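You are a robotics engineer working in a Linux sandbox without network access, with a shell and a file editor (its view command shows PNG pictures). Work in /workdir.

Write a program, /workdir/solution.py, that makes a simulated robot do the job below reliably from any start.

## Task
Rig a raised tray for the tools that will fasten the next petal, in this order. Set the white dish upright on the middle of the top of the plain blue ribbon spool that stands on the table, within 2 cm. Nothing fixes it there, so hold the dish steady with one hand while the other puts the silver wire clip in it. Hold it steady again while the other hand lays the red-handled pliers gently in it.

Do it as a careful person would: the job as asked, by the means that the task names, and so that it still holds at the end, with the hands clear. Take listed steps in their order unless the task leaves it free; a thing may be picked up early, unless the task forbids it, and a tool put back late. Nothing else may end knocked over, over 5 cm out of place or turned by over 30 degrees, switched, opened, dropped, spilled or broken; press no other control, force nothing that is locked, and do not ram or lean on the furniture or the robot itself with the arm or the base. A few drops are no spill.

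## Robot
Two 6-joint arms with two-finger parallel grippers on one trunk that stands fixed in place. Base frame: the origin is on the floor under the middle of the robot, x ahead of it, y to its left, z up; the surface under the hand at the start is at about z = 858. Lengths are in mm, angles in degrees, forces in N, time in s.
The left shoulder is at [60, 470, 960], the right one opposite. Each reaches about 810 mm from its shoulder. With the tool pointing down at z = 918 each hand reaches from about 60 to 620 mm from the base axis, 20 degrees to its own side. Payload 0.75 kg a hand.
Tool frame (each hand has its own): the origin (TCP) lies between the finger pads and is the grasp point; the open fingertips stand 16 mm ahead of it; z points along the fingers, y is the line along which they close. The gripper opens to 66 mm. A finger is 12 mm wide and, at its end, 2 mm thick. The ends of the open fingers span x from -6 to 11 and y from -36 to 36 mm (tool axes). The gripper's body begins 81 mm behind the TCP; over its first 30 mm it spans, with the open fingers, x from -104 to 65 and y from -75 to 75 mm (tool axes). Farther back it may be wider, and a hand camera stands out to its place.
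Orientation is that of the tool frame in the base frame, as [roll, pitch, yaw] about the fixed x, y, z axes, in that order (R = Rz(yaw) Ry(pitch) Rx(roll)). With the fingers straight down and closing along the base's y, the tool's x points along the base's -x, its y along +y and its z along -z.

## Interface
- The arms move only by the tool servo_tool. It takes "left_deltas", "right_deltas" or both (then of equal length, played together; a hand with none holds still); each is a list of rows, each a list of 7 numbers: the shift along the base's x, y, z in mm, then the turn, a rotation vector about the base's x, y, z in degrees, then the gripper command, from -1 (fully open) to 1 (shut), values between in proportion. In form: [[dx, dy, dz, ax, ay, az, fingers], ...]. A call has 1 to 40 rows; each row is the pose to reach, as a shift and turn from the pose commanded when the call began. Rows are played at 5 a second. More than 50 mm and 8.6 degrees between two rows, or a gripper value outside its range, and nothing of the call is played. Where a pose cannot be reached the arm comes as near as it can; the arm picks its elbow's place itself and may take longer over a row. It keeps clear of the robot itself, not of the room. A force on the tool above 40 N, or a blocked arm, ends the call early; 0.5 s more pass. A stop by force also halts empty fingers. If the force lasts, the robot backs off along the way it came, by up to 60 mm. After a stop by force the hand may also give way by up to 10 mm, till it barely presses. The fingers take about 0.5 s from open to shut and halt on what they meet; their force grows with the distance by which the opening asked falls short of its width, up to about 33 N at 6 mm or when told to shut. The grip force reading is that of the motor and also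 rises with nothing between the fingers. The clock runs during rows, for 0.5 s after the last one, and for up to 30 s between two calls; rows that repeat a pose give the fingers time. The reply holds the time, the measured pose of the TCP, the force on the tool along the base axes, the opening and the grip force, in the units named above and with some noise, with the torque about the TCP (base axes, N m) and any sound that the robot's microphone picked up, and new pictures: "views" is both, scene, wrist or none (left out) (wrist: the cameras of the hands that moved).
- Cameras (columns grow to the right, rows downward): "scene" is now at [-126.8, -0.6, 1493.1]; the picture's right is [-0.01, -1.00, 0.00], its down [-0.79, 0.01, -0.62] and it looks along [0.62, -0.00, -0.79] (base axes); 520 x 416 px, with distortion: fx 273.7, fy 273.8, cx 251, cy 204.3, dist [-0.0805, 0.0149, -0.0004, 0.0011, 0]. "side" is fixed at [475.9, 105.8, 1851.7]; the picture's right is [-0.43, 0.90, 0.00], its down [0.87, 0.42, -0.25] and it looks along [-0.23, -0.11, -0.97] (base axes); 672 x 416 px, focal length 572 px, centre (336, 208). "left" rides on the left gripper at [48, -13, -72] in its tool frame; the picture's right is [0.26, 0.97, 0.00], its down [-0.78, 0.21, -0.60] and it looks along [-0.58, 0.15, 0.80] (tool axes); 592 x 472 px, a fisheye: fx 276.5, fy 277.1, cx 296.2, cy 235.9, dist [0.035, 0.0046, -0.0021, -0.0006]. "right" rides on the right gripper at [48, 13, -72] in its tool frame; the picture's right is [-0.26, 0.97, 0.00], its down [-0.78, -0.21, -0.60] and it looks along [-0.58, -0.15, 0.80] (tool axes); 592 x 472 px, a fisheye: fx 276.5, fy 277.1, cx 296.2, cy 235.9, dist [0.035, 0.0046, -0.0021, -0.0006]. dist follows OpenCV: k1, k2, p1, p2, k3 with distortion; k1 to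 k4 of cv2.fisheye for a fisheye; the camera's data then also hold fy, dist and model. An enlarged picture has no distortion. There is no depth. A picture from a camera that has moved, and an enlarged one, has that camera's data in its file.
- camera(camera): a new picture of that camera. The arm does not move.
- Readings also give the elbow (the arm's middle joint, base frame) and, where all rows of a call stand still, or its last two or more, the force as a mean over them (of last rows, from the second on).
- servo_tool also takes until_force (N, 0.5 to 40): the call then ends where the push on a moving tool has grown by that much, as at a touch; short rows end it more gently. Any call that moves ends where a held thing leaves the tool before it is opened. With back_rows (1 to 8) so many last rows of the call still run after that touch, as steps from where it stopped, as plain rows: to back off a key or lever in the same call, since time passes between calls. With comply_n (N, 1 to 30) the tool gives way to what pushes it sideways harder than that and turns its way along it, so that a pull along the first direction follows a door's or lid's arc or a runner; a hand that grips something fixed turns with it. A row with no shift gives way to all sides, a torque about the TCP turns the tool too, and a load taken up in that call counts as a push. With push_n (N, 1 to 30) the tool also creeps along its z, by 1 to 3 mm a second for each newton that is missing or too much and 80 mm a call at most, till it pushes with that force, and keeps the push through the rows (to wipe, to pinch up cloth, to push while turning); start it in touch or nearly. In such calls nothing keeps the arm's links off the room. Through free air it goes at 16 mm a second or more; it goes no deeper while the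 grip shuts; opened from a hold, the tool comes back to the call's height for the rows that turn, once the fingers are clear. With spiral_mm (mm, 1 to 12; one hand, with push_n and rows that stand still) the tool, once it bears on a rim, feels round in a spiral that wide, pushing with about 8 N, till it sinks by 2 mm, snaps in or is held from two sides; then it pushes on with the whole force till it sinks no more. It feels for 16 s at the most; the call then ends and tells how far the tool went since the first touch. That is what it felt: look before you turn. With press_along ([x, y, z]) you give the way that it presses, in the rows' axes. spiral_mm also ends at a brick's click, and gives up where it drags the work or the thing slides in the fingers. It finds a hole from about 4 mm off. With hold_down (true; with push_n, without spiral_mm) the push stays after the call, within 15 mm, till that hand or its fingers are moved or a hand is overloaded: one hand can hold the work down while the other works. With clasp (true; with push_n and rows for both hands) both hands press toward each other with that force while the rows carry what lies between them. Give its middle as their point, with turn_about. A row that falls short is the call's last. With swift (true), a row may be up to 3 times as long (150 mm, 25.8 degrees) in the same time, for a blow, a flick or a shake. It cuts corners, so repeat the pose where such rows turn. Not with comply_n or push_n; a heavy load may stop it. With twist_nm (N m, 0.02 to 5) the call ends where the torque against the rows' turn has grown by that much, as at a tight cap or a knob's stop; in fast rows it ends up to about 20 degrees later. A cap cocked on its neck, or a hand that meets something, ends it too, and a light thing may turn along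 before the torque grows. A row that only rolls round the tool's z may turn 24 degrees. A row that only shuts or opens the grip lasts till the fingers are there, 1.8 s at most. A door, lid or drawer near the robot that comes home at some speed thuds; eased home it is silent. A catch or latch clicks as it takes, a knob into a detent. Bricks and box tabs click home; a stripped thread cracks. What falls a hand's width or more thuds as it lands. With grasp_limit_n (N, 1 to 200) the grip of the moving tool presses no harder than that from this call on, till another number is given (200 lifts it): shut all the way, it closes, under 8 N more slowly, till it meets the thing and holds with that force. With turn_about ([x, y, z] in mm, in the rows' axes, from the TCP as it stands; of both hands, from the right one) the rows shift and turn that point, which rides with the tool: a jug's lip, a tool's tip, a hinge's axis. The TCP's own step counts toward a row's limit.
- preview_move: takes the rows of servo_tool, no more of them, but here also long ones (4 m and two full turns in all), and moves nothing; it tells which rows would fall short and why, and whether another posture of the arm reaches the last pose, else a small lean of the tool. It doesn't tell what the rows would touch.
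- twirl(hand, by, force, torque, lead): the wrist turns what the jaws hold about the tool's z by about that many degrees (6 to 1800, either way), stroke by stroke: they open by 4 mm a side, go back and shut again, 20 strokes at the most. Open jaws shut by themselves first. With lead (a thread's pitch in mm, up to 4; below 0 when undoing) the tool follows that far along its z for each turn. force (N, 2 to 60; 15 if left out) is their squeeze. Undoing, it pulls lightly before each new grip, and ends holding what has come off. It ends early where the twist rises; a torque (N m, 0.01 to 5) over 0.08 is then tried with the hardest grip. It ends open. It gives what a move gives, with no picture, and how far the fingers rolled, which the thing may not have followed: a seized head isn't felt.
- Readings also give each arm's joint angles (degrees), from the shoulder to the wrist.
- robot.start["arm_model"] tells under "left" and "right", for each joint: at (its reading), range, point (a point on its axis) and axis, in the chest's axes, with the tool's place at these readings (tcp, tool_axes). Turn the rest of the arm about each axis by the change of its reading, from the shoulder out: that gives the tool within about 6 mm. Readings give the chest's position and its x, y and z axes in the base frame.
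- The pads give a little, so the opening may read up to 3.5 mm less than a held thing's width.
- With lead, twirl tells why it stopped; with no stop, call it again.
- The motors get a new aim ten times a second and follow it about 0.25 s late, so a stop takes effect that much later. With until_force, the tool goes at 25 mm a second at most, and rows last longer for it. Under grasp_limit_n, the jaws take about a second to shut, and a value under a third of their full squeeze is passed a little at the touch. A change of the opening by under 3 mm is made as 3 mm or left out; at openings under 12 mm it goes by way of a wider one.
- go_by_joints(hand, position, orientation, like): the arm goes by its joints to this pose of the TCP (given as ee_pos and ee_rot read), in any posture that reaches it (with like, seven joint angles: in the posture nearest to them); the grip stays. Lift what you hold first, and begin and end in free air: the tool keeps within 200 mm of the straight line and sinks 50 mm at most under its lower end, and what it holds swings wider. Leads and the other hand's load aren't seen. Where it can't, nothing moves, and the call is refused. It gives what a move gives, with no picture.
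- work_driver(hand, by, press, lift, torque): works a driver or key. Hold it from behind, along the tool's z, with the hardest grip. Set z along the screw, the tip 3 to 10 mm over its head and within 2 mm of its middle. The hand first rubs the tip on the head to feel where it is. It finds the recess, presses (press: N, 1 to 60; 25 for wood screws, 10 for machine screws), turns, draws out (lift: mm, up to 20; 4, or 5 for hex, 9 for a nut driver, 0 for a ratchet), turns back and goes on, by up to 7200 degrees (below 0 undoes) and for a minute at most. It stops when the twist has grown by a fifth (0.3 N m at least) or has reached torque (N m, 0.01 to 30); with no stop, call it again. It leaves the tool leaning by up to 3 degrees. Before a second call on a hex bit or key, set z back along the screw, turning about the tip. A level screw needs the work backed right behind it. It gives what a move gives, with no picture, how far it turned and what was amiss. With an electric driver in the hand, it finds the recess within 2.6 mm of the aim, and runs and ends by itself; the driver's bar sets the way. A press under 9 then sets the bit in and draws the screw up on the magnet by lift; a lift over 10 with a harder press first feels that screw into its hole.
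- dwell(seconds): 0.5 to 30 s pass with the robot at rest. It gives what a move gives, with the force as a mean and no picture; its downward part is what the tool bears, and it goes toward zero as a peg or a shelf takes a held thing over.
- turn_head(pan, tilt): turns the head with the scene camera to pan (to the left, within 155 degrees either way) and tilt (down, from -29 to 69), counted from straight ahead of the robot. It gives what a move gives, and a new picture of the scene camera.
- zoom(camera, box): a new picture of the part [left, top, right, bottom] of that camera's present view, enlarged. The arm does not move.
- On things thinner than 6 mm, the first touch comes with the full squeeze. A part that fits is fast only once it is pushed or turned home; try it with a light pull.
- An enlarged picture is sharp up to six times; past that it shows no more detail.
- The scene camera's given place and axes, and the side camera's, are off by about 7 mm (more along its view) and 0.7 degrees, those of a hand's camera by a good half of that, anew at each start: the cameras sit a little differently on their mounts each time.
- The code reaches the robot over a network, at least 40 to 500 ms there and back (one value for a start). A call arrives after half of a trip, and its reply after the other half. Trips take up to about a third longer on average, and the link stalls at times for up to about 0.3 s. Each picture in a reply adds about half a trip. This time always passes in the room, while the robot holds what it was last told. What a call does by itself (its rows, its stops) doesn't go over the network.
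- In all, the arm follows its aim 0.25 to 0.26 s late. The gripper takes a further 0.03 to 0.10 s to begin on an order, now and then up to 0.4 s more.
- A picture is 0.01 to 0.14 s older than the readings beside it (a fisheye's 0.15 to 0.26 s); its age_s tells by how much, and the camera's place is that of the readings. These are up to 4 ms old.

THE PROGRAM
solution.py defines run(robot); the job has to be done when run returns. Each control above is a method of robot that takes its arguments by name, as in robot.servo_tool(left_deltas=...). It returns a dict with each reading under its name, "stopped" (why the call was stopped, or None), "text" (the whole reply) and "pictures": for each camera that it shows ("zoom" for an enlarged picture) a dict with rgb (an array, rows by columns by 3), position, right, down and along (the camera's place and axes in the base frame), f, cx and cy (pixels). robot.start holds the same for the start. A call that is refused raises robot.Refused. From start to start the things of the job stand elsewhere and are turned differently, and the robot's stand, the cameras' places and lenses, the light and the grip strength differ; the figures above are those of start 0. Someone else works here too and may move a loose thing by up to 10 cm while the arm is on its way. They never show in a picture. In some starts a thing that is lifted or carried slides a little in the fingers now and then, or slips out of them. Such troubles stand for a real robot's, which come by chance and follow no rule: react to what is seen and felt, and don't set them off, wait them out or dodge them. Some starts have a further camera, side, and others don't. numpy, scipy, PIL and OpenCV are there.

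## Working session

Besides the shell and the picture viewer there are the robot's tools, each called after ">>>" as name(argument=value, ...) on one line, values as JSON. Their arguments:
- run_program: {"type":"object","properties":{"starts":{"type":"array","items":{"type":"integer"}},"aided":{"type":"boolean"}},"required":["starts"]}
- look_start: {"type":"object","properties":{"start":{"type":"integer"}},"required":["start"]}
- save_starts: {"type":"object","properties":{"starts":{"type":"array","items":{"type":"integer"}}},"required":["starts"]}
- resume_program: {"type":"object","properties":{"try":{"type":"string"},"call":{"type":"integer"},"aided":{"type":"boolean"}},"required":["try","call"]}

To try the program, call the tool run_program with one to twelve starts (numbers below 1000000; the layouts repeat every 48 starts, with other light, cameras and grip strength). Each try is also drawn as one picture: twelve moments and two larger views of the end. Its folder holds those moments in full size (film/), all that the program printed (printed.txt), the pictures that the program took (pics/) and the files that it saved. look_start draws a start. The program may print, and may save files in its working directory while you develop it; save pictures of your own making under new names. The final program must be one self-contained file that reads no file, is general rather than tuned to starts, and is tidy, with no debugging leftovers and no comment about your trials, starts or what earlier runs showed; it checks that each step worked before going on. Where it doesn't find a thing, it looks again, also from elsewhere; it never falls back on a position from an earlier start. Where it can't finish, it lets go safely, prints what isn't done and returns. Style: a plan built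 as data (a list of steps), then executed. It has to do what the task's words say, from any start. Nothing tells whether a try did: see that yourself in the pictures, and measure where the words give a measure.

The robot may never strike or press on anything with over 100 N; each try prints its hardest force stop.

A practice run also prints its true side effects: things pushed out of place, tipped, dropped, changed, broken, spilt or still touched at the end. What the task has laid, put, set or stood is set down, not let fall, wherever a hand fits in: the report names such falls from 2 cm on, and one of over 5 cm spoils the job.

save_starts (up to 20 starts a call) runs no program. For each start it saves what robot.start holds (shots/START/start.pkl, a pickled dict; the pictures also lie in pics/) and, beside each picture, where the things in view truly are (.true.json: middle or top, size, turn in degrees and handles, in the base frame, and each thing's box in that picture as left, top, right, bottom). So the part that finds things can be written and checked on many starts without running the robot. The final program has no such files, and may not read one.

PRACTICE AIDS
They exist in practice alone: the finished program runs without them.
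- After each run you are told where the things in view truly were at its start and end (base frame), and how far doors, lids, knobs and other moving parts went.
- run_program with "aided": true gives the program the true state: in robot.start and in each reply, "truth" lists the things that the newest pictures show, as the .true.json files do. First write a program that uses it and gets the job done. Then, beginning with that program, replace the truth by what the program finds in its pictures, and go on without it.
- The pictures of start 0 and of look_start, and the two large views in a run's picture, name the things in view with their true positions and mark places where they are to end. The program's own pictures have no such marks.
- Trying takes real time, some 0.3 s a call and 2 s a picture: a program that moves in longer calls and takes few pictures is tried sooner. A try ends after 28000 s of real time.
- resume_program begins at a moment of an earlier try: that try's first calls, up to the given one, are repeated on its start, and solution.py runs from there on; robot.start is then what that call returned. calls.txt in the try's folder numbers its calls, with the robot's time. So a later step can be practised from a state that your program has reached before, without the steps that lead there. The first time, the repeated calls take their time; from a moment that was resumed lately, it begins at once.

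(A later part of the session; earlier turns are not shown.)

```bash
cd /workdir && cat src/50_arm.py
```

```text
# ----------------------------------------------------------------------------
# The arms
# ----------------------------------------------------------------------------
NO_BALLS = np.zeros((0, 4))
FINGER_BALLS = np.array([  # x, y beyond the half opening, z, radius
    (2, 2, 11, 5), (2, 5, 1, 8), (2, 8, -12, 11), (-6, 13, -28, 11), (10, 13, -28, 11),
    (-12, 16, -48, 13), (16, 16, -48, 13), (-8, 17, -66, 13), (9, 17, -66, 13)], float)
BODY_BALLS = np.array(
    [(0, y, -90, 23) for y in (-60, -40, -20, 0, 20, 40, 60)]
    + [(-15, 0, -115, 32), (-55, 0, -125, 22), (0, 0, -152, 35), (0, 0, -192, 40)], float)
BLOCK_BALLS = np.array([(-90, -14, -120, 28), (-90, 14, -120, 28)], float)
FOREARM_RADIUS = 36.0
DRIVEN_JOINTS = [0, 1, 3, 4, 5, 6]
FRICTION_LAG = np.array([0.14, 1.0, 0.42, 0.18, 0.2, 0.16])  # degrees by which a moving joint trails its command

Load = namedtuple("Load", "pose balls home")  # its pose in the tool's frame; the hand's pose when it was taken


def place_balls(pose, balls):
    return np.c_[pose.apply(balls[:, :3]), balls[:, 3]]


def gap_between(a, b):
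    if not len(a) or not len(b):
        return np.inf
    return float((cdist(a[:, :3], b[:, :3]) - a[:, 3:] - b[:, 3]).min())


def gap_to_pillar(balls, middle, radius, top):
    out = np.hypot(balls[:, 0] - middle[0], balls[:, 1] - middle[1]) - radius
    over = balls[:, 2] - top
    distance = np.hypot(np.maximum(out, 0), np.maximum(over, 0)) + np.minimum(np.maximum(out, over), 0)
    return float((distance - balls[:, 3]).min())


class Arm:
    """One arm: its reach, its shape, and moves given as true poses of the tool."""

    def __init__(self, link, name):
        self.link, self.name = link, name
        model = link.robot.start["arm_model"][name]
        shoulder, elbow, wrist = (np.array(model["point"][i], float) for i in (1, 3, 5))
        self.shoulder = shoulder + link.readings["chest position"]
        self.side = np.sign(self.shoulder[1])
        self.upper_arm = np.linalg.norm(elbow - shoulder)
        self.forearm = np.linalg.norm(wrist - elbow)
        self.wrist = np.array(model["tool_axes"]) @ (wrist - model["tcp"])
        chest = np.array(link.readings["chest position"], float)
        self.joint_zero, self.joint_axes, points = (
            np.array(model[key], float)[DRIVEN_JOINTS] for key in ("at", "axis", "point"))
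        self.joint_points = points + chest
        self.tool_zero = Pose(chest + model["tcp"], Rotation.from_matrix(np.transpose(model["tool_axes"])).as_matrix())
        self.true_shift, self.true_turn = np.zeros(3), np.eye(3)
        self.lag = np.zeros(6)
        self.grip = -1.0
        self.other = None
        self.gauged = False
        self.load = None  # what the fingers carry
        self.way_out = None  # where to draw back to from a tight place

    def reading(self, key):
        return self.link.readings[f"{self.name}_{key}"]

    @property
    def read_pose(self):
        axes = Rotation.from_euler("xyz", self.reading("ee_rot"), degrees=True).as_matrix()
        return Pose(np.array(self.reading("ee_pos"), float), axes)

    @property
    def pose(self):
        read = self.read_pose
        return Pose(read.p + self.true_shift, self.true_turn @ read.R)

    @property
    def opening(self):
        return float(self.reading("grip_width"))

    def as_read(self, pose):
        return Pose(pose.p - self.true_shift, self.true_turn.T @ pose.R)

    def correct(self, seen, true, swing=0.0):
        """Learn from a landmark that the hand's camera saw at `seen` and that is at `true`."""
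        level = turn(UP * swing) @ turn(turn_between(seen.R[:, 2], true.R[:, 2]))
        pose = self.pose
        self.true_shift = self.true_shift + true.p + level @ (pose.p - seen.p) - pose.p
        self.true_turn = level @ self.true_turn

    def elbow(self, wrist):
        span = wrist - self.shoulder
        length = np.linalg.norm(span)
        along = (self.upper_arm ** 2 - self.forearm ** 2 + length ** 2) / (2 * length)
        rise = unit(UP - span * span[2] / length ** 2)
        return self.shoulder + span / length * along + rise * np.sqrt(max(self.upper_arm ** 2 - along ** 2, 0.0))

    def balls(self, pose=None, opening=None):
        """Balls that cover fingers (first), gripper and forearm."""
        pose = self.pose if pose is None else pose
        finger = FINGER_BALLS + [0, (self.opening if opening is None else opening) / 2, 0, 0]
        camera = np.array([(55, -13 * self.side, -84, 14), (32, -13 * self.side, -88, 9)])
        hand = place_balls(pose, np.vstack([finger, finger * [1, -1, 1, 1], camera, BODY_BALLS, BLOCK_BALLS]))
        wrist = pose.apply(self.wrist)
        forearm = np.linspace(wrist, self.elbow(wrist), 8)[1:]
        return np.vstack([hand, np.c_[forearm, np.full(len(forearm), FOREARM_RADIUS)]])

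    def shape(self, pose=None):
        """Balls that cover the arm and its load."""
        pose = self.pose if pose is None else pose
        carried = place_balls(pose @ self.load.pose, self.load.balls) if self.load else NO_BALLS
        return np.vstack([self.balls(pose), carried])

    def ease(self, pose):
        """How far a pose is from the limits of the arm, in mm or the like; below zero it is beyond them."""
        pose = self.as_read(pose)
        wrist = pose.apply(self.wrist)
        span = wrist - self.shoulder
        elbow = self.elbow(wrist)
        along = unit(wrist - elbow)
        hinge = np.cross(along, pose.R[:, 2])
        pitch = np.degrees(np.arctan2(np.linalg.norm(hinge), along @ pose.R[:, 2]))
        roll = np.degrees(np.arctan2(hinge @ pose.R[:, 0], hinge @ pose.R[:, 1]))
        forearm = np.c_[np.linspace(wrist, elbow, 12)[1:5], np.full(4, FOREARM_RADIUS)]
        return min(self.upper_arm + self.forearm - 3.0 - np.linalg.norm(span), np.hypot(*span[:2]) - 130.0,
                   2.0 * (122.0 - pitch), 2.0 * (pitch - 20.0), 2.0 * (163.0 - abs(roll)),
                   2.0 * gap_between(place_balls(pose, BLOCK_BALLS), forearm))

    def unfold(self, pose):
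        """A pose as wrist position, lean and yaw: numbers that can be blended without passing a joint's stop."""
        wrist = pose.apply(self.wrist)
        lean = turn_between(-UP, pose.R[:, 2])
        ahead = azimuth(wrist - self.shoulder)
        return np.r_[wrist, lean, ahead + wrap(azimuth(turn(-lean) @ -pose.R[:, 0]) - ahead)]

    def fold(self, numbers):
        axes = turn(numbers[3:6]) @ tool_axes(numbers[6])
        return Pose(numbers[:3] - axes @ self.wrist, axes)

    def path(self, start, goal, stride):
        """Poses from start to goal, at most about `stride` mm apart, closer at both ends."""
        a, b = self.unfold(start), self.unfold(goal)
        change = b - a
        length = max(np.linalg.norm(change[:3]) + 3.5 * np.linalg.norm(change[3:6]), 5.0 * np.linalg.norm(change[3:]))
        shares = 0.5 - 0.5 * np.cos(np.linspace(0.0, np.pi, int(1.6 * length / stride) + 3)[1:])
        return [self.fold(a + change * share) for share in shares]

    def forward(self, joints):
        """The tool's pose as it would be read at these joint angles, and its Jacobian per degree."""
        chain = Pose(np.zeros(3), np.eye(3))
        axes, points = [], []
        for axis, point, swing in zip(self.joint_axes, self.joint_points,
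                                      turn(self.joint_axes * (joints - self.joint_zero)[:, None])):
            axes.append(chain.R @ axis)
            points.append(chain.apply(point))
            chain = chain @ Pose(point - swing @ point, swing)
        tool = chain @ self.tool_zero
        return tool, np.c_[np.radians(np.cross(axes, tool.p - points)), axes].T

    def joints_at(self, pose, joints):
        """Joint angles near `joints` at which the tool is read at `pose`."""
        for _ in range(3):
            tool, jacobian = self.forward(joints)
            joints = joints + np.linalg.solve(jacobian.T @ jacobian + 1e-4 * np.eye(6), jacobian.T @ tool.way_to(pose))
        return joints

    @property
    def joints(self):
        return self.joints_at(self.read_pose, np.array(self.reading("joint angles"), float)[DRIVEN_JOINTS])

    def play(self, aims, grips=None):
        """Command these joint angles, row by row, and keep track of how far the joints trail."""
        origin = self.forward(self.joints + self.lag)[0]
        rows = [np.r_[origin.way_to(self.forward(aim)[0]), grip].tolist()
                for aim, grip in zip(aims, grips or [self.grip] * len(aims))]
        self.grip = rows[-1][-1]
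        stopped = self.link.call("servo_tool", **{f"{self.name}_deltas": rows})["stopped"]
        self.lag = np.zeros(6) if stopped else aims[-1] - self.joints
        if stopped:
            raise Trouble(f"the {self.name} arm was stopped ({stopped})")

    def move(self, goal, stride=25.0):
        """Go to a pose through free air, leading each joint by what its friction holds back."""
        joints = self.joints
        lag = np.clip(self.lag, -FRICTION_LAG, FRICTION_LAG)
        turning_point, travel, aims = joints, np.zeros(6), []
        for pose in self.path(self.pose, goal, stride):
            joints = self.joints_at(self.as_read(pose), joints)
            step = np.where(np.abs(joints - turning_point) > 0.08, joints - turning_point, 0.0)
            travel = np.where(step * travel < 0, step, travel + step)
            turning_point = turning_point + step
            lag = np.where(step != 0, np.sign(step) * FRICTION_LAG, lag)
            aims.append(joints + lag)
        for first in range(0, len(aims), 39):
            part = aims[first:first + 39]
            self.play(part + part[-1:])
        self.lag = np.where(np.abs(travel) > 0.8, lag, np.clip(self.lag, -FRICTION_LAG, FRICTION_LAG))

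    def settle(self, goal, within=1.2, tries=3):
        """Work off what is left of the way to a pose."""
        for _ in range(tries):
            error = self.pose.way_to(goal)
            if max(np.linalg.norm(error[:3]), np.linalg.norm(error[3:])) < within:
                break
            self.move(goal, 8.0)

    def feel_down(self, limit, step=1.5):
        """Creep down till the tool is held back. Returns whether that happened within `limit` mm."""
        start, joints = self.pose, self.joints
        ahead = self.joints_at(self.as_read(start.shifted(-10.0 * UP)), joints) - joints
        lag = np.where(np.abs(ahead) > 0.15, np.sign(ahead) * FRICTION_LAG, np.clip(self.lag, -FRICTION_LAG, FRICTION_LAG))
        gone = [0.0]
        for way in np.arange(step, limit + 12.0, step):
            aim = self.joints_at(self.as_read(start.shifted(-way * UP)), joints) + lag
            self.play([aim, aim])
            gone.append(start.p[2] - self.pose.p[2])
            if gone[-1] > limit:
                break
            halted = len(gone) > 3 and gone[-1] - gone[-4] < 1.25 * step and gone[-1] - gone[-2] < 0.6 * step
            if halted and way - gone[-1] > (2.6 if gone[-1] > 4.0 else 7.0):
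                return True
        return False

    def work_fingers(self, widths):
        """Ask for these openings, one row each, while the arm stands still."""
        grips = [float(np.clip(1.0 - 2.0 * width / FULL_OPENING, -1.0, 1.0)) for width in widths]
        self.play([self.joints + self.lag] * len(grips), grips)

    def set_opening(self, width):
        if abs(width - self.opening) > 2.0:
            self.work_fingers([width] * 4)

    def shut(self):
        self.work_fingers([*np.arange(self.opening - 5.0, 0.0, -5.0)] + [0.0] * 5)

    def open_gently(self, width):
        self.work_fingers([*np.repeat(np.arange(max(self.opening - 3.0, 12.0), width, 3.2), 2)] + [width] * 3)

    def look(self):
        """A picture of the hand's camera, without its dark corners, the fingers and the other arm."""
        picture = self.link.call("camera", camera=self.name)["pictures"][self.name]
        view = View(picture, self.pose @ self.read_pose.inverse())
        view.hide(self.balls()[:2 * len(FINGER_BALLS)] + [0, 0, 0, 2.5])
        view.hide(self.other.balls() + [0, 0, 0, 4.0])
        rows, columns = np.indices(view.free.shape)
        view.free[np.hypot(columns - view.centre[0], rows - view.centre[1]) > 1.1 * view.focal[0]] = 0
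        return view


class Link:
    """The robot and its newest readings."""

    def __init__(self, robot):
        self.robot = robot
        self.readings = dict(robot.start)

    def call(self, control, **arguments):
        try:
            reply = getattr(self.robot, control)(**arguments)
        except self.robot.Refused as refusal:
            raise Trouble(f"{control} was refused ({refusal})") from None
        self.readings.update(reply)
        return reply
```

```bash
cd /workdir && cat src/60_plan.py src/70_room.py
```

```text
# ----------------------------------------------------------------------------
# Choosing hands and poses by reach and room
# ----------------------------------------------------------------------------
WALL_LEAN, WALL_GRIP_RADIUS, WALL_GRIP_DEPTH, DISH_OPENING = 26.0, 53.5, 3.0, 28.0
DISH_BALLS = np.vstack([np.c_[heading(np.arange(0.0, 360.0, 15.0)) * r + UP * z, np.full(24, size)]
                        for r, z, size in ((53.0, 31.0, 2.5), (46.0, 17.0, 3.0), (30.0, 3.0, 3.0))])

Tool = namedtuple("Tool", "name find half_height grip_at openings widths release balls rest side_leans rolls")
CLIP = Tool(
    name="clip", find=find_clip, half_height=CLIP_HALF_HEIGHT, grip_at=0.0,
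    openings=(40.0, 22.0), widths=(2.5, 18.0), release=20.0,
    balls=np.array([(x, 0, 0, 6) for x in (-26, -13, 0, 13, 26)], float),
    rest=upright(UP * (DISH_FLOOR + CLIP_HALF_HEIGHT)), side_leans=(0, -10, 10, -20, 20), rolls=(0, -12, 12, -24, 24))
PLIERS = Tool(
    name="pliers", find=find_pliers, half_height=PLIERS_HALF_HEIGHT, grip_at=PLIERS_NECK,
    openings=(64.0,), widths=(24.0, 50.0), release=52.0,
    balls=np.array([(x, side * y, 0, r) for side in (-1, 1) for x, y, r in (
        (33, 6, 4), (16, 6, 5), (-10, 14, 7), (-28, 13, 7), (-42, 23, 8), (-54, 30, 8), (-66, 31, 7), (-78, 31, 6),
        (-45, 16, 7), (-58, 21, 7), (-70, 21, 7), (-81, 19, 6))], float),
    rest=Pose(np.array([4.0, 0.0, 22.5]), turn([0.0, 17.5, 0.0])), side_leans=(0,), rolls=(0, -10, 10))

Pinch = namedtuple("Pinch", "toward flip slant")  # azimuth on the rim; which finger is inside; lean along the rim
PINCHES = [Pinch(*p) for p in product(np.arange(0.0, 360.0, 12.0), (False, True), (0.0, -18.0, 18.0, -35.0, 35.0))]
Move = namedtuple("Move", "merit arm grip goal pinch")  # an arm takes a thing by a grip to a goal
NO_MOVE = Move(-np.inf, None, None, None, None)


def comfort(margin, enough):
    """Merit of a margin: zero when there is enough of it, falling ever faster below that."""
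    return -10.0 * (np.maximum(enough - np.asarray(margin), 0.0) / enough) ** 2


def best_of(moves):
    return max(moves, key=lambda move: move.merit, default=NO_MOVE)


def dish_grip(pinch):
    """The gripper's pose in the dish's frame when it pinches the wall."""
    axes = tool_axes(pinch.toward + (-90.0 if pinch.flip else 90.0), WALL_LEAN, pinch.toward)
    middle = Pose(heading(pinch.toward) * WALL_GRIP_RADIUS + UP * DISH_HEIGHT, axes).backed(-10.0)
    return (middle @ turned([0.0, pinch.slant, 0.0])).backed(10.0 - WALL_GRIP_DEPTH)


def fingertip_height(pose, opening):
    corners = [(x, side * (opening / 2 + 1.5), FINGERTIP) for x in (-3.0, 6.0) for side in (-1.0, 1.0)]
    return float(pose.apply(corners)[:, 2].min())


def tool_grip(tool, flip, lean, side_lean):
    """The gripper's pose in a lying tool's frame, with the fingertips down at its underside."""
    pose = turned([side_lean, lean, 0.0]) @ Pose(np.zeros(3), tool_axes(180.0 * flip))
    pose = pose.shifted([tool.grip_at, 0.0, 0.0] - 2.0 * pose.R[:, 0])
    return pose.backed((fingertip_height(pose, tool.openings[-1]) + tool.half_height) / pose.R[2, 2])


def lowest(balls):
    return float((balls[:, 2] - balls[:, 3]).min())


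def raised(arm, pose, rise):
    """The pose `rise` mm higher, leant toward the shoulder as far as reach demands."""
    height = lowest(arm.shape(pose)) + rise
    axis = heading(azimuth(arm.shoulder - pose.p) + 90.0)
    tried = []
    for lean in (0.0, 5.0, 10.0, 16.0, 24.0, 32.0):
        leant = Pose(pose.p, turn(axis * lean) @ pose.R)
        tried.append(leant.shifted(UP * (height - lowest(arm.shape(leant)))))
        if arm.ease(tried[-1]) > 4.0:
            return tried[-1]
    return max(tried, key=arm.ease)


def rest_pose(arm):
    return Pose(np.array([270.0, 430.0 * arm.side, TABLE + 230.0]), TOOL_DOWN)


def gap_to_spool(balls, spool):
    return gap_to_pillar(balls, spool.p, SPOOL_RADIUS, TABLE + SPOOL_HEIGHT)


def gap_to_dish(balls, dish):
    return gap_to_pillar(balls, dish.p, DISH_RADIUS, dish.p[2] + DISH_HEIGHT)


def gap_to_table(balls):
    """Height over the table, where things of some height may stand outside the work area."""
    outside = np.any(np.abs(balls[:, :2] - WORK_MIDDLE[:2]) > WORK_HALF, axis=1) & (balls[:, 0] > WORK_MIDDLE[0] - 100.0)
    return float((balls[:, 2] - balls[:, 3] - TABLE - 50.0 * outside).min())


def pinch_merit(arm, dish, pinch, spool=None):
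    """How well an arm can pinch the dish there; `spool` is given where it stands beside the dish."""
    pose = dish @ dish_grip(pinch)
    ease = min(arm.ease(pose), arm.ease(pose.backed(40.0)))
    if ease < 0.0:
        return -np.inf
    merit = comfort(ease, 20.0) + comfort(ease, 70.0) / 20.0 - 0.5 * pinch.flip - (pinch.slant / 30.0) ** 2
    if spool is not None:
        balls = arm.balls(pose, DISH_OPENING)
        merit += 3.0 * comfort(min(gap_to_spool(balls, spool), gap_to_table(balls[2 * len(FINGER_BALLS):])), 25.0)
    return float(merit)


def plan_dish(arms, dish, spool):
    """The best way to take the dish (`pinch`) and to stand it on the spool (`goal`, turned to suit the arm)."""
    top = spool.shifted(UP * SPOOL_HEIGHT)
    beside = spool if dish.p[2] < TABLE + SPOOL_HEIGHT / 2 else None
    moves = []
    for arm, (flip, slant) in product(arms, sorted({pinch[1:] for pinch in PINCHES})):
        pinches = [pinch for pinch in PINCHES if pinch[1:] == (flip, slant)]
        takes = [pinch_merit(arm, dish, pinch, beside) for pinch in pinches]
        sets = [pinch_merit(arm, top, pinch) for pinch in pinches]
        for (take, first), (put, last) in product(zip(takes, pinches), zip(sets, pinches)):
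            swing = wrap(last.toward - first.toward)
            merit = take + put - abs(swing) / 200.0 - level_distance(arm.shoulder, dish.p) / 200.0
            moves.append(Move(merit, arm, None, swing, first))
    best = best_of(moves)
    if best.merit == -np.inf:
        return NO_MOVE
    return best._replace(grip=dish_grip(best.pinch), goal=upright(top.p, best.goal))


class ToolPlanner:
    """Finds how one arm can pick a tool off the table and lay it in the dish while the other holds that."""

    def __init__(self, arms, tool, spool, dish):
        self.arms, self.tool, self.spool, self.dish = arms, tool, spool, dish
        self.grips = list(product((False, True), np.arange(-42.0, 43.0, 7.0), tool.side_leans))
        self.holds, self.lays = {}, {}

    def holds_of(self, arm):
        """The pinches within an arm's reach: their merits, the pinches, and the arm's balls in each."""
        if arm not in self.holds:
            rated = [(pinch_merit(arm, self.dish, pinch), pinch) for pinch in PINCHES]
            rated = [(merit, pinch) for merit, pinch in rated if merit > -np.inf]
            balls = [arm.balls(self.dish @ dish_grip(pinch), 8.0) for _, pinch in rated]
            self.holds[arm] = np.array([merit for merit, _ in rated]), [pinch for _, pinch in rated], np.array(balls)
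        return self.holds[arm]

    def pick_merit(self, arm, grip, lying):
        pose = lying @ tool_grip(self.tool, *grip)
        ease = min(arm.ease(pose), arm.ease(pose.shifted(UP * 35.0)))
        if ease < 0.0:
            return -np.inf
        low, high = (arm.balls(pose.shifted(UP * rise), self.tool.openings[0]) for rise in (0.0, 35.0))
        balls = np.vstack([low, high])
        gap = min(gap_to_spool(balls, self.spool), gap_to_dish(balls, self.dish),
                  gap_to_table(low[2 * len(FINGER_BALLS):]) - 8.0)
        if gap < 2.0:
            return -np.inf
        return float(comfort(ease, 16.0) + comfort(gap, 20.0) - (grip[1] / 35.0) ** 2 - (grip[2] / 12.0) ** 2)

    def lay(self, arm, grip):
        """The best way to lay the tool in the dish from this grip."""
        if (arm, grip) not in self.lays:
            self.lays[arm, grip] = self.search_lay(arm, tool_grip(self.tool, *grip))
        return self.lays[arm, grip]

    def search_lay(self, arm, grip):
        merits, pinches, holding = self.holds_of(arm.other)
        dish_balls = place_balls(self.dish, DISH_BALLS)
        best = NO_MOVE

        def gaps(balls):
            flat = holding.reshape(-1, 4)
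            each = (cdist(flat[:, :3], balls[:, :3]) - balls[:, 3]).min(1) - flat[:, 3]
            return each.reshape(len(holding), -1).min(1)

        for roll, yaw in product(self.tool.rolls if pinches else (), np.arange(0.0, 360.0, 12.0)):
            goal = upright(self.dish.p, yaw) @ self.tool.rest @ turned([roll, 0.0, 0.0])
            pose = goal @ grip
            ease = min(arm.ease(pose), arm.ease(pose.shifted(UP * 20.0)))
            merit = comfort(ease, 20.0) - (roll / 15.0) ** 2
            if ease < 0.0 or merit <= best.merit:
                continue
            balls = arm.balls(pose, self.tool.release)
            merit += comfort(gap_between(balls[np.r_[3:9, 12:len(balls)]], dish_balls) + 2.0, 8.0)
            room, load_room = gaps(balls), gaps(place_balls(goal, self.tool.balls))
            totals = merit + merits + comfort(room, 35.0) + comfort(load_room, 16.0)
            totals[(room < 6.0) | (load_room < 3.0)] = -np.inf
            if totals.max() > best.merit:
                best = Move(float(totals.max()), arm, grip, goal, pinches[np.argmax(totals)])
        return best

    def picks(self, lying):
        rated = [(self.pick_merit(arm, grip, lying), arm, grip) for arm, grip in product(self.arms, self.grips)]
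        return sorted((pick for pick in rated if pick[0] > -np.inf), key=lambda pick: -pick[0])

    def direct(self, lying):
        """The best way from where the tool lies into the dish."""
        best = NO_MOVE
        for merit, arm, grip in self.picks(lying):
            if merit > best.merit:
                lay = self.lay(arm, grip)
                best = best_of([best, lay._replace(merit=merit + lay.merit)])
        return best

    def detour(self, lying, spots):
        """The best way to put the tool down on one of these spots, so that it can then go into the dish."""
        plain = [pair for pair in product(self.arms, self.grips) if pair[1][2] == 0]
        good = sorted(plain, key=lambda pair: -self.lay(*pair).merit)[:6]
        places = []
        for spot, yaw in product(spots, np.arange(0.0, 360.0, 20.0)):
            place = on_table(spot, yaw, self.tool.half_height) @ upright([-self.tool.grip_at, 0.0, 0.0])
            merit = max(self.pick_merit(*pair, place) + self.lay(*pair).merit for pair in good)
            places.append((merit - level_distance(place.p, lying.p) / 400.0, place))
        best = NO_MOVE
        picks = self.picks(lying)
        for (merit, place), (pick_merit, arm, grip) in product(sorted(places, key=lambda p: -p[0]), picks[:12]):
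            if merit + 0.5 * pick_merit > best.merit:
                total = merit + 0.5 * (pick_merit + self.pick_merit(arm, grip, place))
                best = best_of([best, Move(total, arm, tool_grip(self.tool, *grip), place, None)])
        return best


# ----------------------------------------------------------------------------
# The room: where things are, and ways between them
# ----------------------------------------------------------------------------
ROOM_WANTED = np.array([18.0, 28.0, 35.0, 0.0])  # to the table, to spool and dish, to the other arm, to the reach's end
HEAD_LOOKS = (  # pan, tilt, and the middles of the close-ups
    (0.0, 50.0, [(405.0, y) for y in (-290.0, 0.0, 290.0)]),
    (18.0, 44.0, [(x, y) for x in (300.0, 520.0) for y in (120.0, 380.0)]),
    (-18.0, 44.0, [(x, y) for x in (300.0, 520.0) for y in (-120.0, -380.0)]))
HAND_LOOKS = ((330.0, 280.0), (500.0, 280.0), (500.0, 100.0), (350.0, 60.0))  # of the left hand; the right mirrors them


def pillar_points(foot, radius, height):
    ring = heading(np.arange(0.0, 360.0, 15.0)) * radius
    return foot.apply(np.vstack([ring + UP * z for z in np.linspace(0.0, height, 3)]))


def bare_spots(views):
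    """Places on the table with nothing in sight within a tool's length."""
    plane = Map(views, upright(WORK_MIDDLE), WORK_HALF, 3.0)
    ground = cv2.medianBlur(np.clip(plane.rgb, 0, 255).astype(np.uint8), 41).astype(np.float32)
    odd = np.abs(plane.rgb - ground).mean(-1) > 0.35 * (ground.mean(-1) + 25.0)
    odd &= cv2.dilate(redness(plane.rgb), np.ones((31, 31), np.uint8)) < 0.6
    disc = cv2.getStructuringElement(cv2.MORPH_ELLIPSE, (51, 51))
    bare = mean_under((plane.seen & ~odd).astype(np.float32), disc) > 0.97
    return plane.points[::14, ::14][bare[::14, ::14]]


class Room:
    """What is known of the things, the head that looks for them, and safe ways for the arms."""

    def __init__(self, link, arms):
        self.link, self.arms = link, arms
        self.spool = self.dish = None
        self.head_picture = None
        self.head_shift = np.zeros(3)
        self.overview = []

    @property
    def stacked(self):
        return self.dish is not None and self.dish.p[2] > TABLE + SPOOL_HEIGHT / 2

    def hulls(self):
        """Points around the spool and the dish, as far as they are known."""
        things = ((self.spool, SPOOL_RADIUS, SPOOL_HEIGHT), (self.dish, DISH_RADIUS, DISH_HEIGHT))
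        return [pillar_points(foot, radius + 4.0, height + 3.0) for foot, radius, height in things if foot]

    def aim_head(self, pan, tilt):
        self.head_picture = self.link.call("turn_head", pan=pan, tilt=tilt)["pictures"]["scene"]

    def close_up(self, point, half):
        """An enlarged view of the head's camera, `half` mm to each side of a point."""
        wide = View(self.head_picture, upright(self.head_shift))
        size = half / wide.pixel_size(point) * np.array([1.0, 0.8])
        middle = np.clip(wide.project(point), size, wide.free.shape[::-1] - size)
        box = [int(edge) for edge in np.r_[middle - size, middle + size]]
        view = View(self.link.call("zoom", camera="scene", box=box)["pictures"]["zoom"], upright(self.head_shift))
        for arm in self.arms:
            view.hide(arm.shape() + [0, 0, 0, 8.0])
        return view

    def head_look(self, pan, tilt, middles):
        self.aim_head(pan, tilt)
        return [self.close_up(on_table(middle).p, 195.0) for middle in middles]

    def vantages(self):
        """Views of the table: first the head's overview, then from elsewhere."""
        yield self.overview
        for look in HEAD_LOOKS[1:]:
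            views = self.head_look(*look)
            self.aim_head(*HEAD_LOOKS[0][:2])
            yield views
        for arm in self.arms:
            for x, y in HAND_LOOKS:
                middle = np.array([x, y * arm.side, TABLE + 165.0])
                away = azimuth(middle - arm.shoulder)
                self.travel(arm, raised(arm, Pose(middle, tool_axes(away, 10.0, away + 180.0)), 0.0))
                yield [arm.look()]
            self.travel(arm, rest_pose(arm))

    def search(self, name, find):
        """Look for a thing from one vantage after the other."""
        for views in self.vantages():
            found = find(views)
            if found is not None:
                self.withdraw()
                return found
        raise Trouble(f"the {name} is nowhere to be seen")

    def level_head(self, view, spool):
        """Slide the head's camera along its line of sight till the spool that it sees stands on the table."""
        ray = spool.p - view.pose.p
        shift = ray * (TABLE - spool.p[2]) / ray[2]
        self.head_shift = self.head_shift + shift
        for other in self.overview:
            other.pose = other.pose.shifted(shift)
        return on_table(spool.p + shift)

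    def spot_spool(self):
        """Look closely for the bare spool near where it was. Returns whether it is there."""
        view = self.close_up(self.spool.p + UP * SPOOL_HEIGHT / 2, 150.0)
        spool = find_bare_spool([view], self.spool, 170.0)
        if spool is not None:
            self.spool = on_table(onto_level(view, spool.p, TABLE))
        return spool is not None

    def spot_stack(self):
        """Look for the dish on top of the spool. Returns whether it is there."""
        top = self.spool.shifted(UP * SPOOL_HEIGHT)
        dish = find_dish(self.overview, top, 170.0)
        if dish is None or abs(dish.p[2] - top.p[2]) > 16.0:
            return False
        view = self.close_up(dish.p, 110.0)
        dish = fit_outline(view, dish, dish_outline)[0]
        middle = onto_level(view, dish.apply(UP * DISH_HEIGHT), top.p[2] + DISH_HEIGHT)
        spool = find_covered_spool(view, on_table(middle), 45.0)
        if spool is None:
            return False
        self.spool = on_table(onto_level(view, spool.apply(UP * SPOOL_HEIGHT / 2), TABLE + SPOOL_HEIGHT / 2))
        self.dish = Pose(middle - dish.R[:, 2] * DISH_HEIGHT, dish.R if dish.tilt > 8.0 else np.eye(3))
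        return True

    def survey(self):
        """Clear the head's view and find the spool and the dish."""
        self.withdraw()
        self.overview = self.head_look(*HEAD_LOOKS[0])
        if self.spool is not None and self.spot_stack():
            return
        whole = upright(WORK_MIDDLE), WORK_HALF + SPOOL_HEIGHT
        spool = find_bare_spool(self.overview, *whole)
        if spool is not None and self.spool is None:
            self.spool = self.level_head(most_central(self.overview, spool.p), spool)
        else:
            self.spool = on_table((spool or self.search("spool", lambda views: find_bare_spool(views, *whole))).p)
        self.dish = None
        hulls = self.hulls()
        dish = self.search("dish", lambda views: find_dish([view.without(hulls) for view in views], *whole))
        self.dish = on_table(dish.p)

    def find_on_table(self, tool, views):
        """A tool that lies on the table, or None. The pliers' steel is not to be taken for the clip."""
        whole = upright(WORK_MIDDLE), WORK_HALF
        views = [view.without(self.hulls()) for view in views]
        pliers = find_pliers(views, *whole)
        if tool is PLIERS:
            return pliers
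        hulls = [pliers.apply(list(product((-95.0, PLIERS_NOSE + 8.0), (-24.0, 24.0), (-8.0, 8.0))))] if pliers else []
        return find_clip([view.without(hulls) for view in views], *whole)

    def margins(self, arm, pose, other):
        balls = arm.shape(pose)
        gaps = [gap_to_spool(balls, self.spool)] if self.spool else []
        gaps += [gap_to_dish(balls, self.dish)] if self.dish else []
        return np.array([gap_to_table(balls), min(gaps, default=np.inf), gap_between(balls, other), arm.ease(pose)])

    def routes(self, arm, goal):
        """Lists of stops on the way to a goal, the lowest and shortest first."""
        def at_least(pose, height):
            rise = TABLE + height - lowest(arm.shape(pose))
            return raised(arm, pose, rise) if rise > 3.0 else pose

        start = arm.pose
        first, last = arm.unfold(start), arm.unfold(goal)
        floor = lowest(arm.shape(start))
        yield [goal]
        for height in (45.0, 95.0, 130.0, 165.0, 210.0):
            for share in (0.8, 0.65, 0.5, 0.35, 0.2) if arm.load and floor < TABLE + 60.0 else ():
                climb = arm.fold(first + share * (last - first))
                climb = climb.shifted(UP * (floor - lowest(arm.shape(climb))))
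                yield [climb, at_least(climb, height), at_least(goal, height), goal]
            yield [at_least(start, height), at_least(goal, height), goal]
        yield [at_least(start, 150.0), rest_pose(arm), at_least(goal, 150.0), goal]

    def travel(self, arm, goal):
        """Take an arm to a pose, clear of the table, the things and the other arm."""
        other = arm.other.shape()
        needed = np.min([ROOM_WANTED, self.margins(arm, arm.pose, other), self.margins(arm, goal, other)], 0) - 3.0
        best, least = None, 10.0
        for stops in self.routes(arm, goal):
            legs = [(a, b) for a, b in zip([arm.pose] + stops, stops) if np.abs(a.way_to(b)).max() > 2.0]
            poses = [pose for leg in legs for pose in arm.path(*leg, 30.0)] + [goal]
            shortfall = np.max([needed - self.margins(arm, pose, other) for pose in poses])
            if shortfall < least - 1.0:
                best, least = legs, shortfall
            if least <= 1.0:
                break
        if best is None:
            raise Trouble(f"the {arm.name} arm finds no clear way")
        for _, stop in best:
            arm.move(stop, 18.0 if arm.load else 28.0)

    def withdraw(self):
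        """Both arms to their places of rest, the one farther from the spool first."""
        middle = self.spool.p if self.spool else WORK_MIDDLE
        for arm in sorted(self.arms, key=lambda arm: -np.linalg.norm(arm.pose.p - middle)):
            if np.linalg.norm(arm.pose.p - rest_pose(arm).p) > 25.0:
                self.travel(arm, rest_pose(arm))
```

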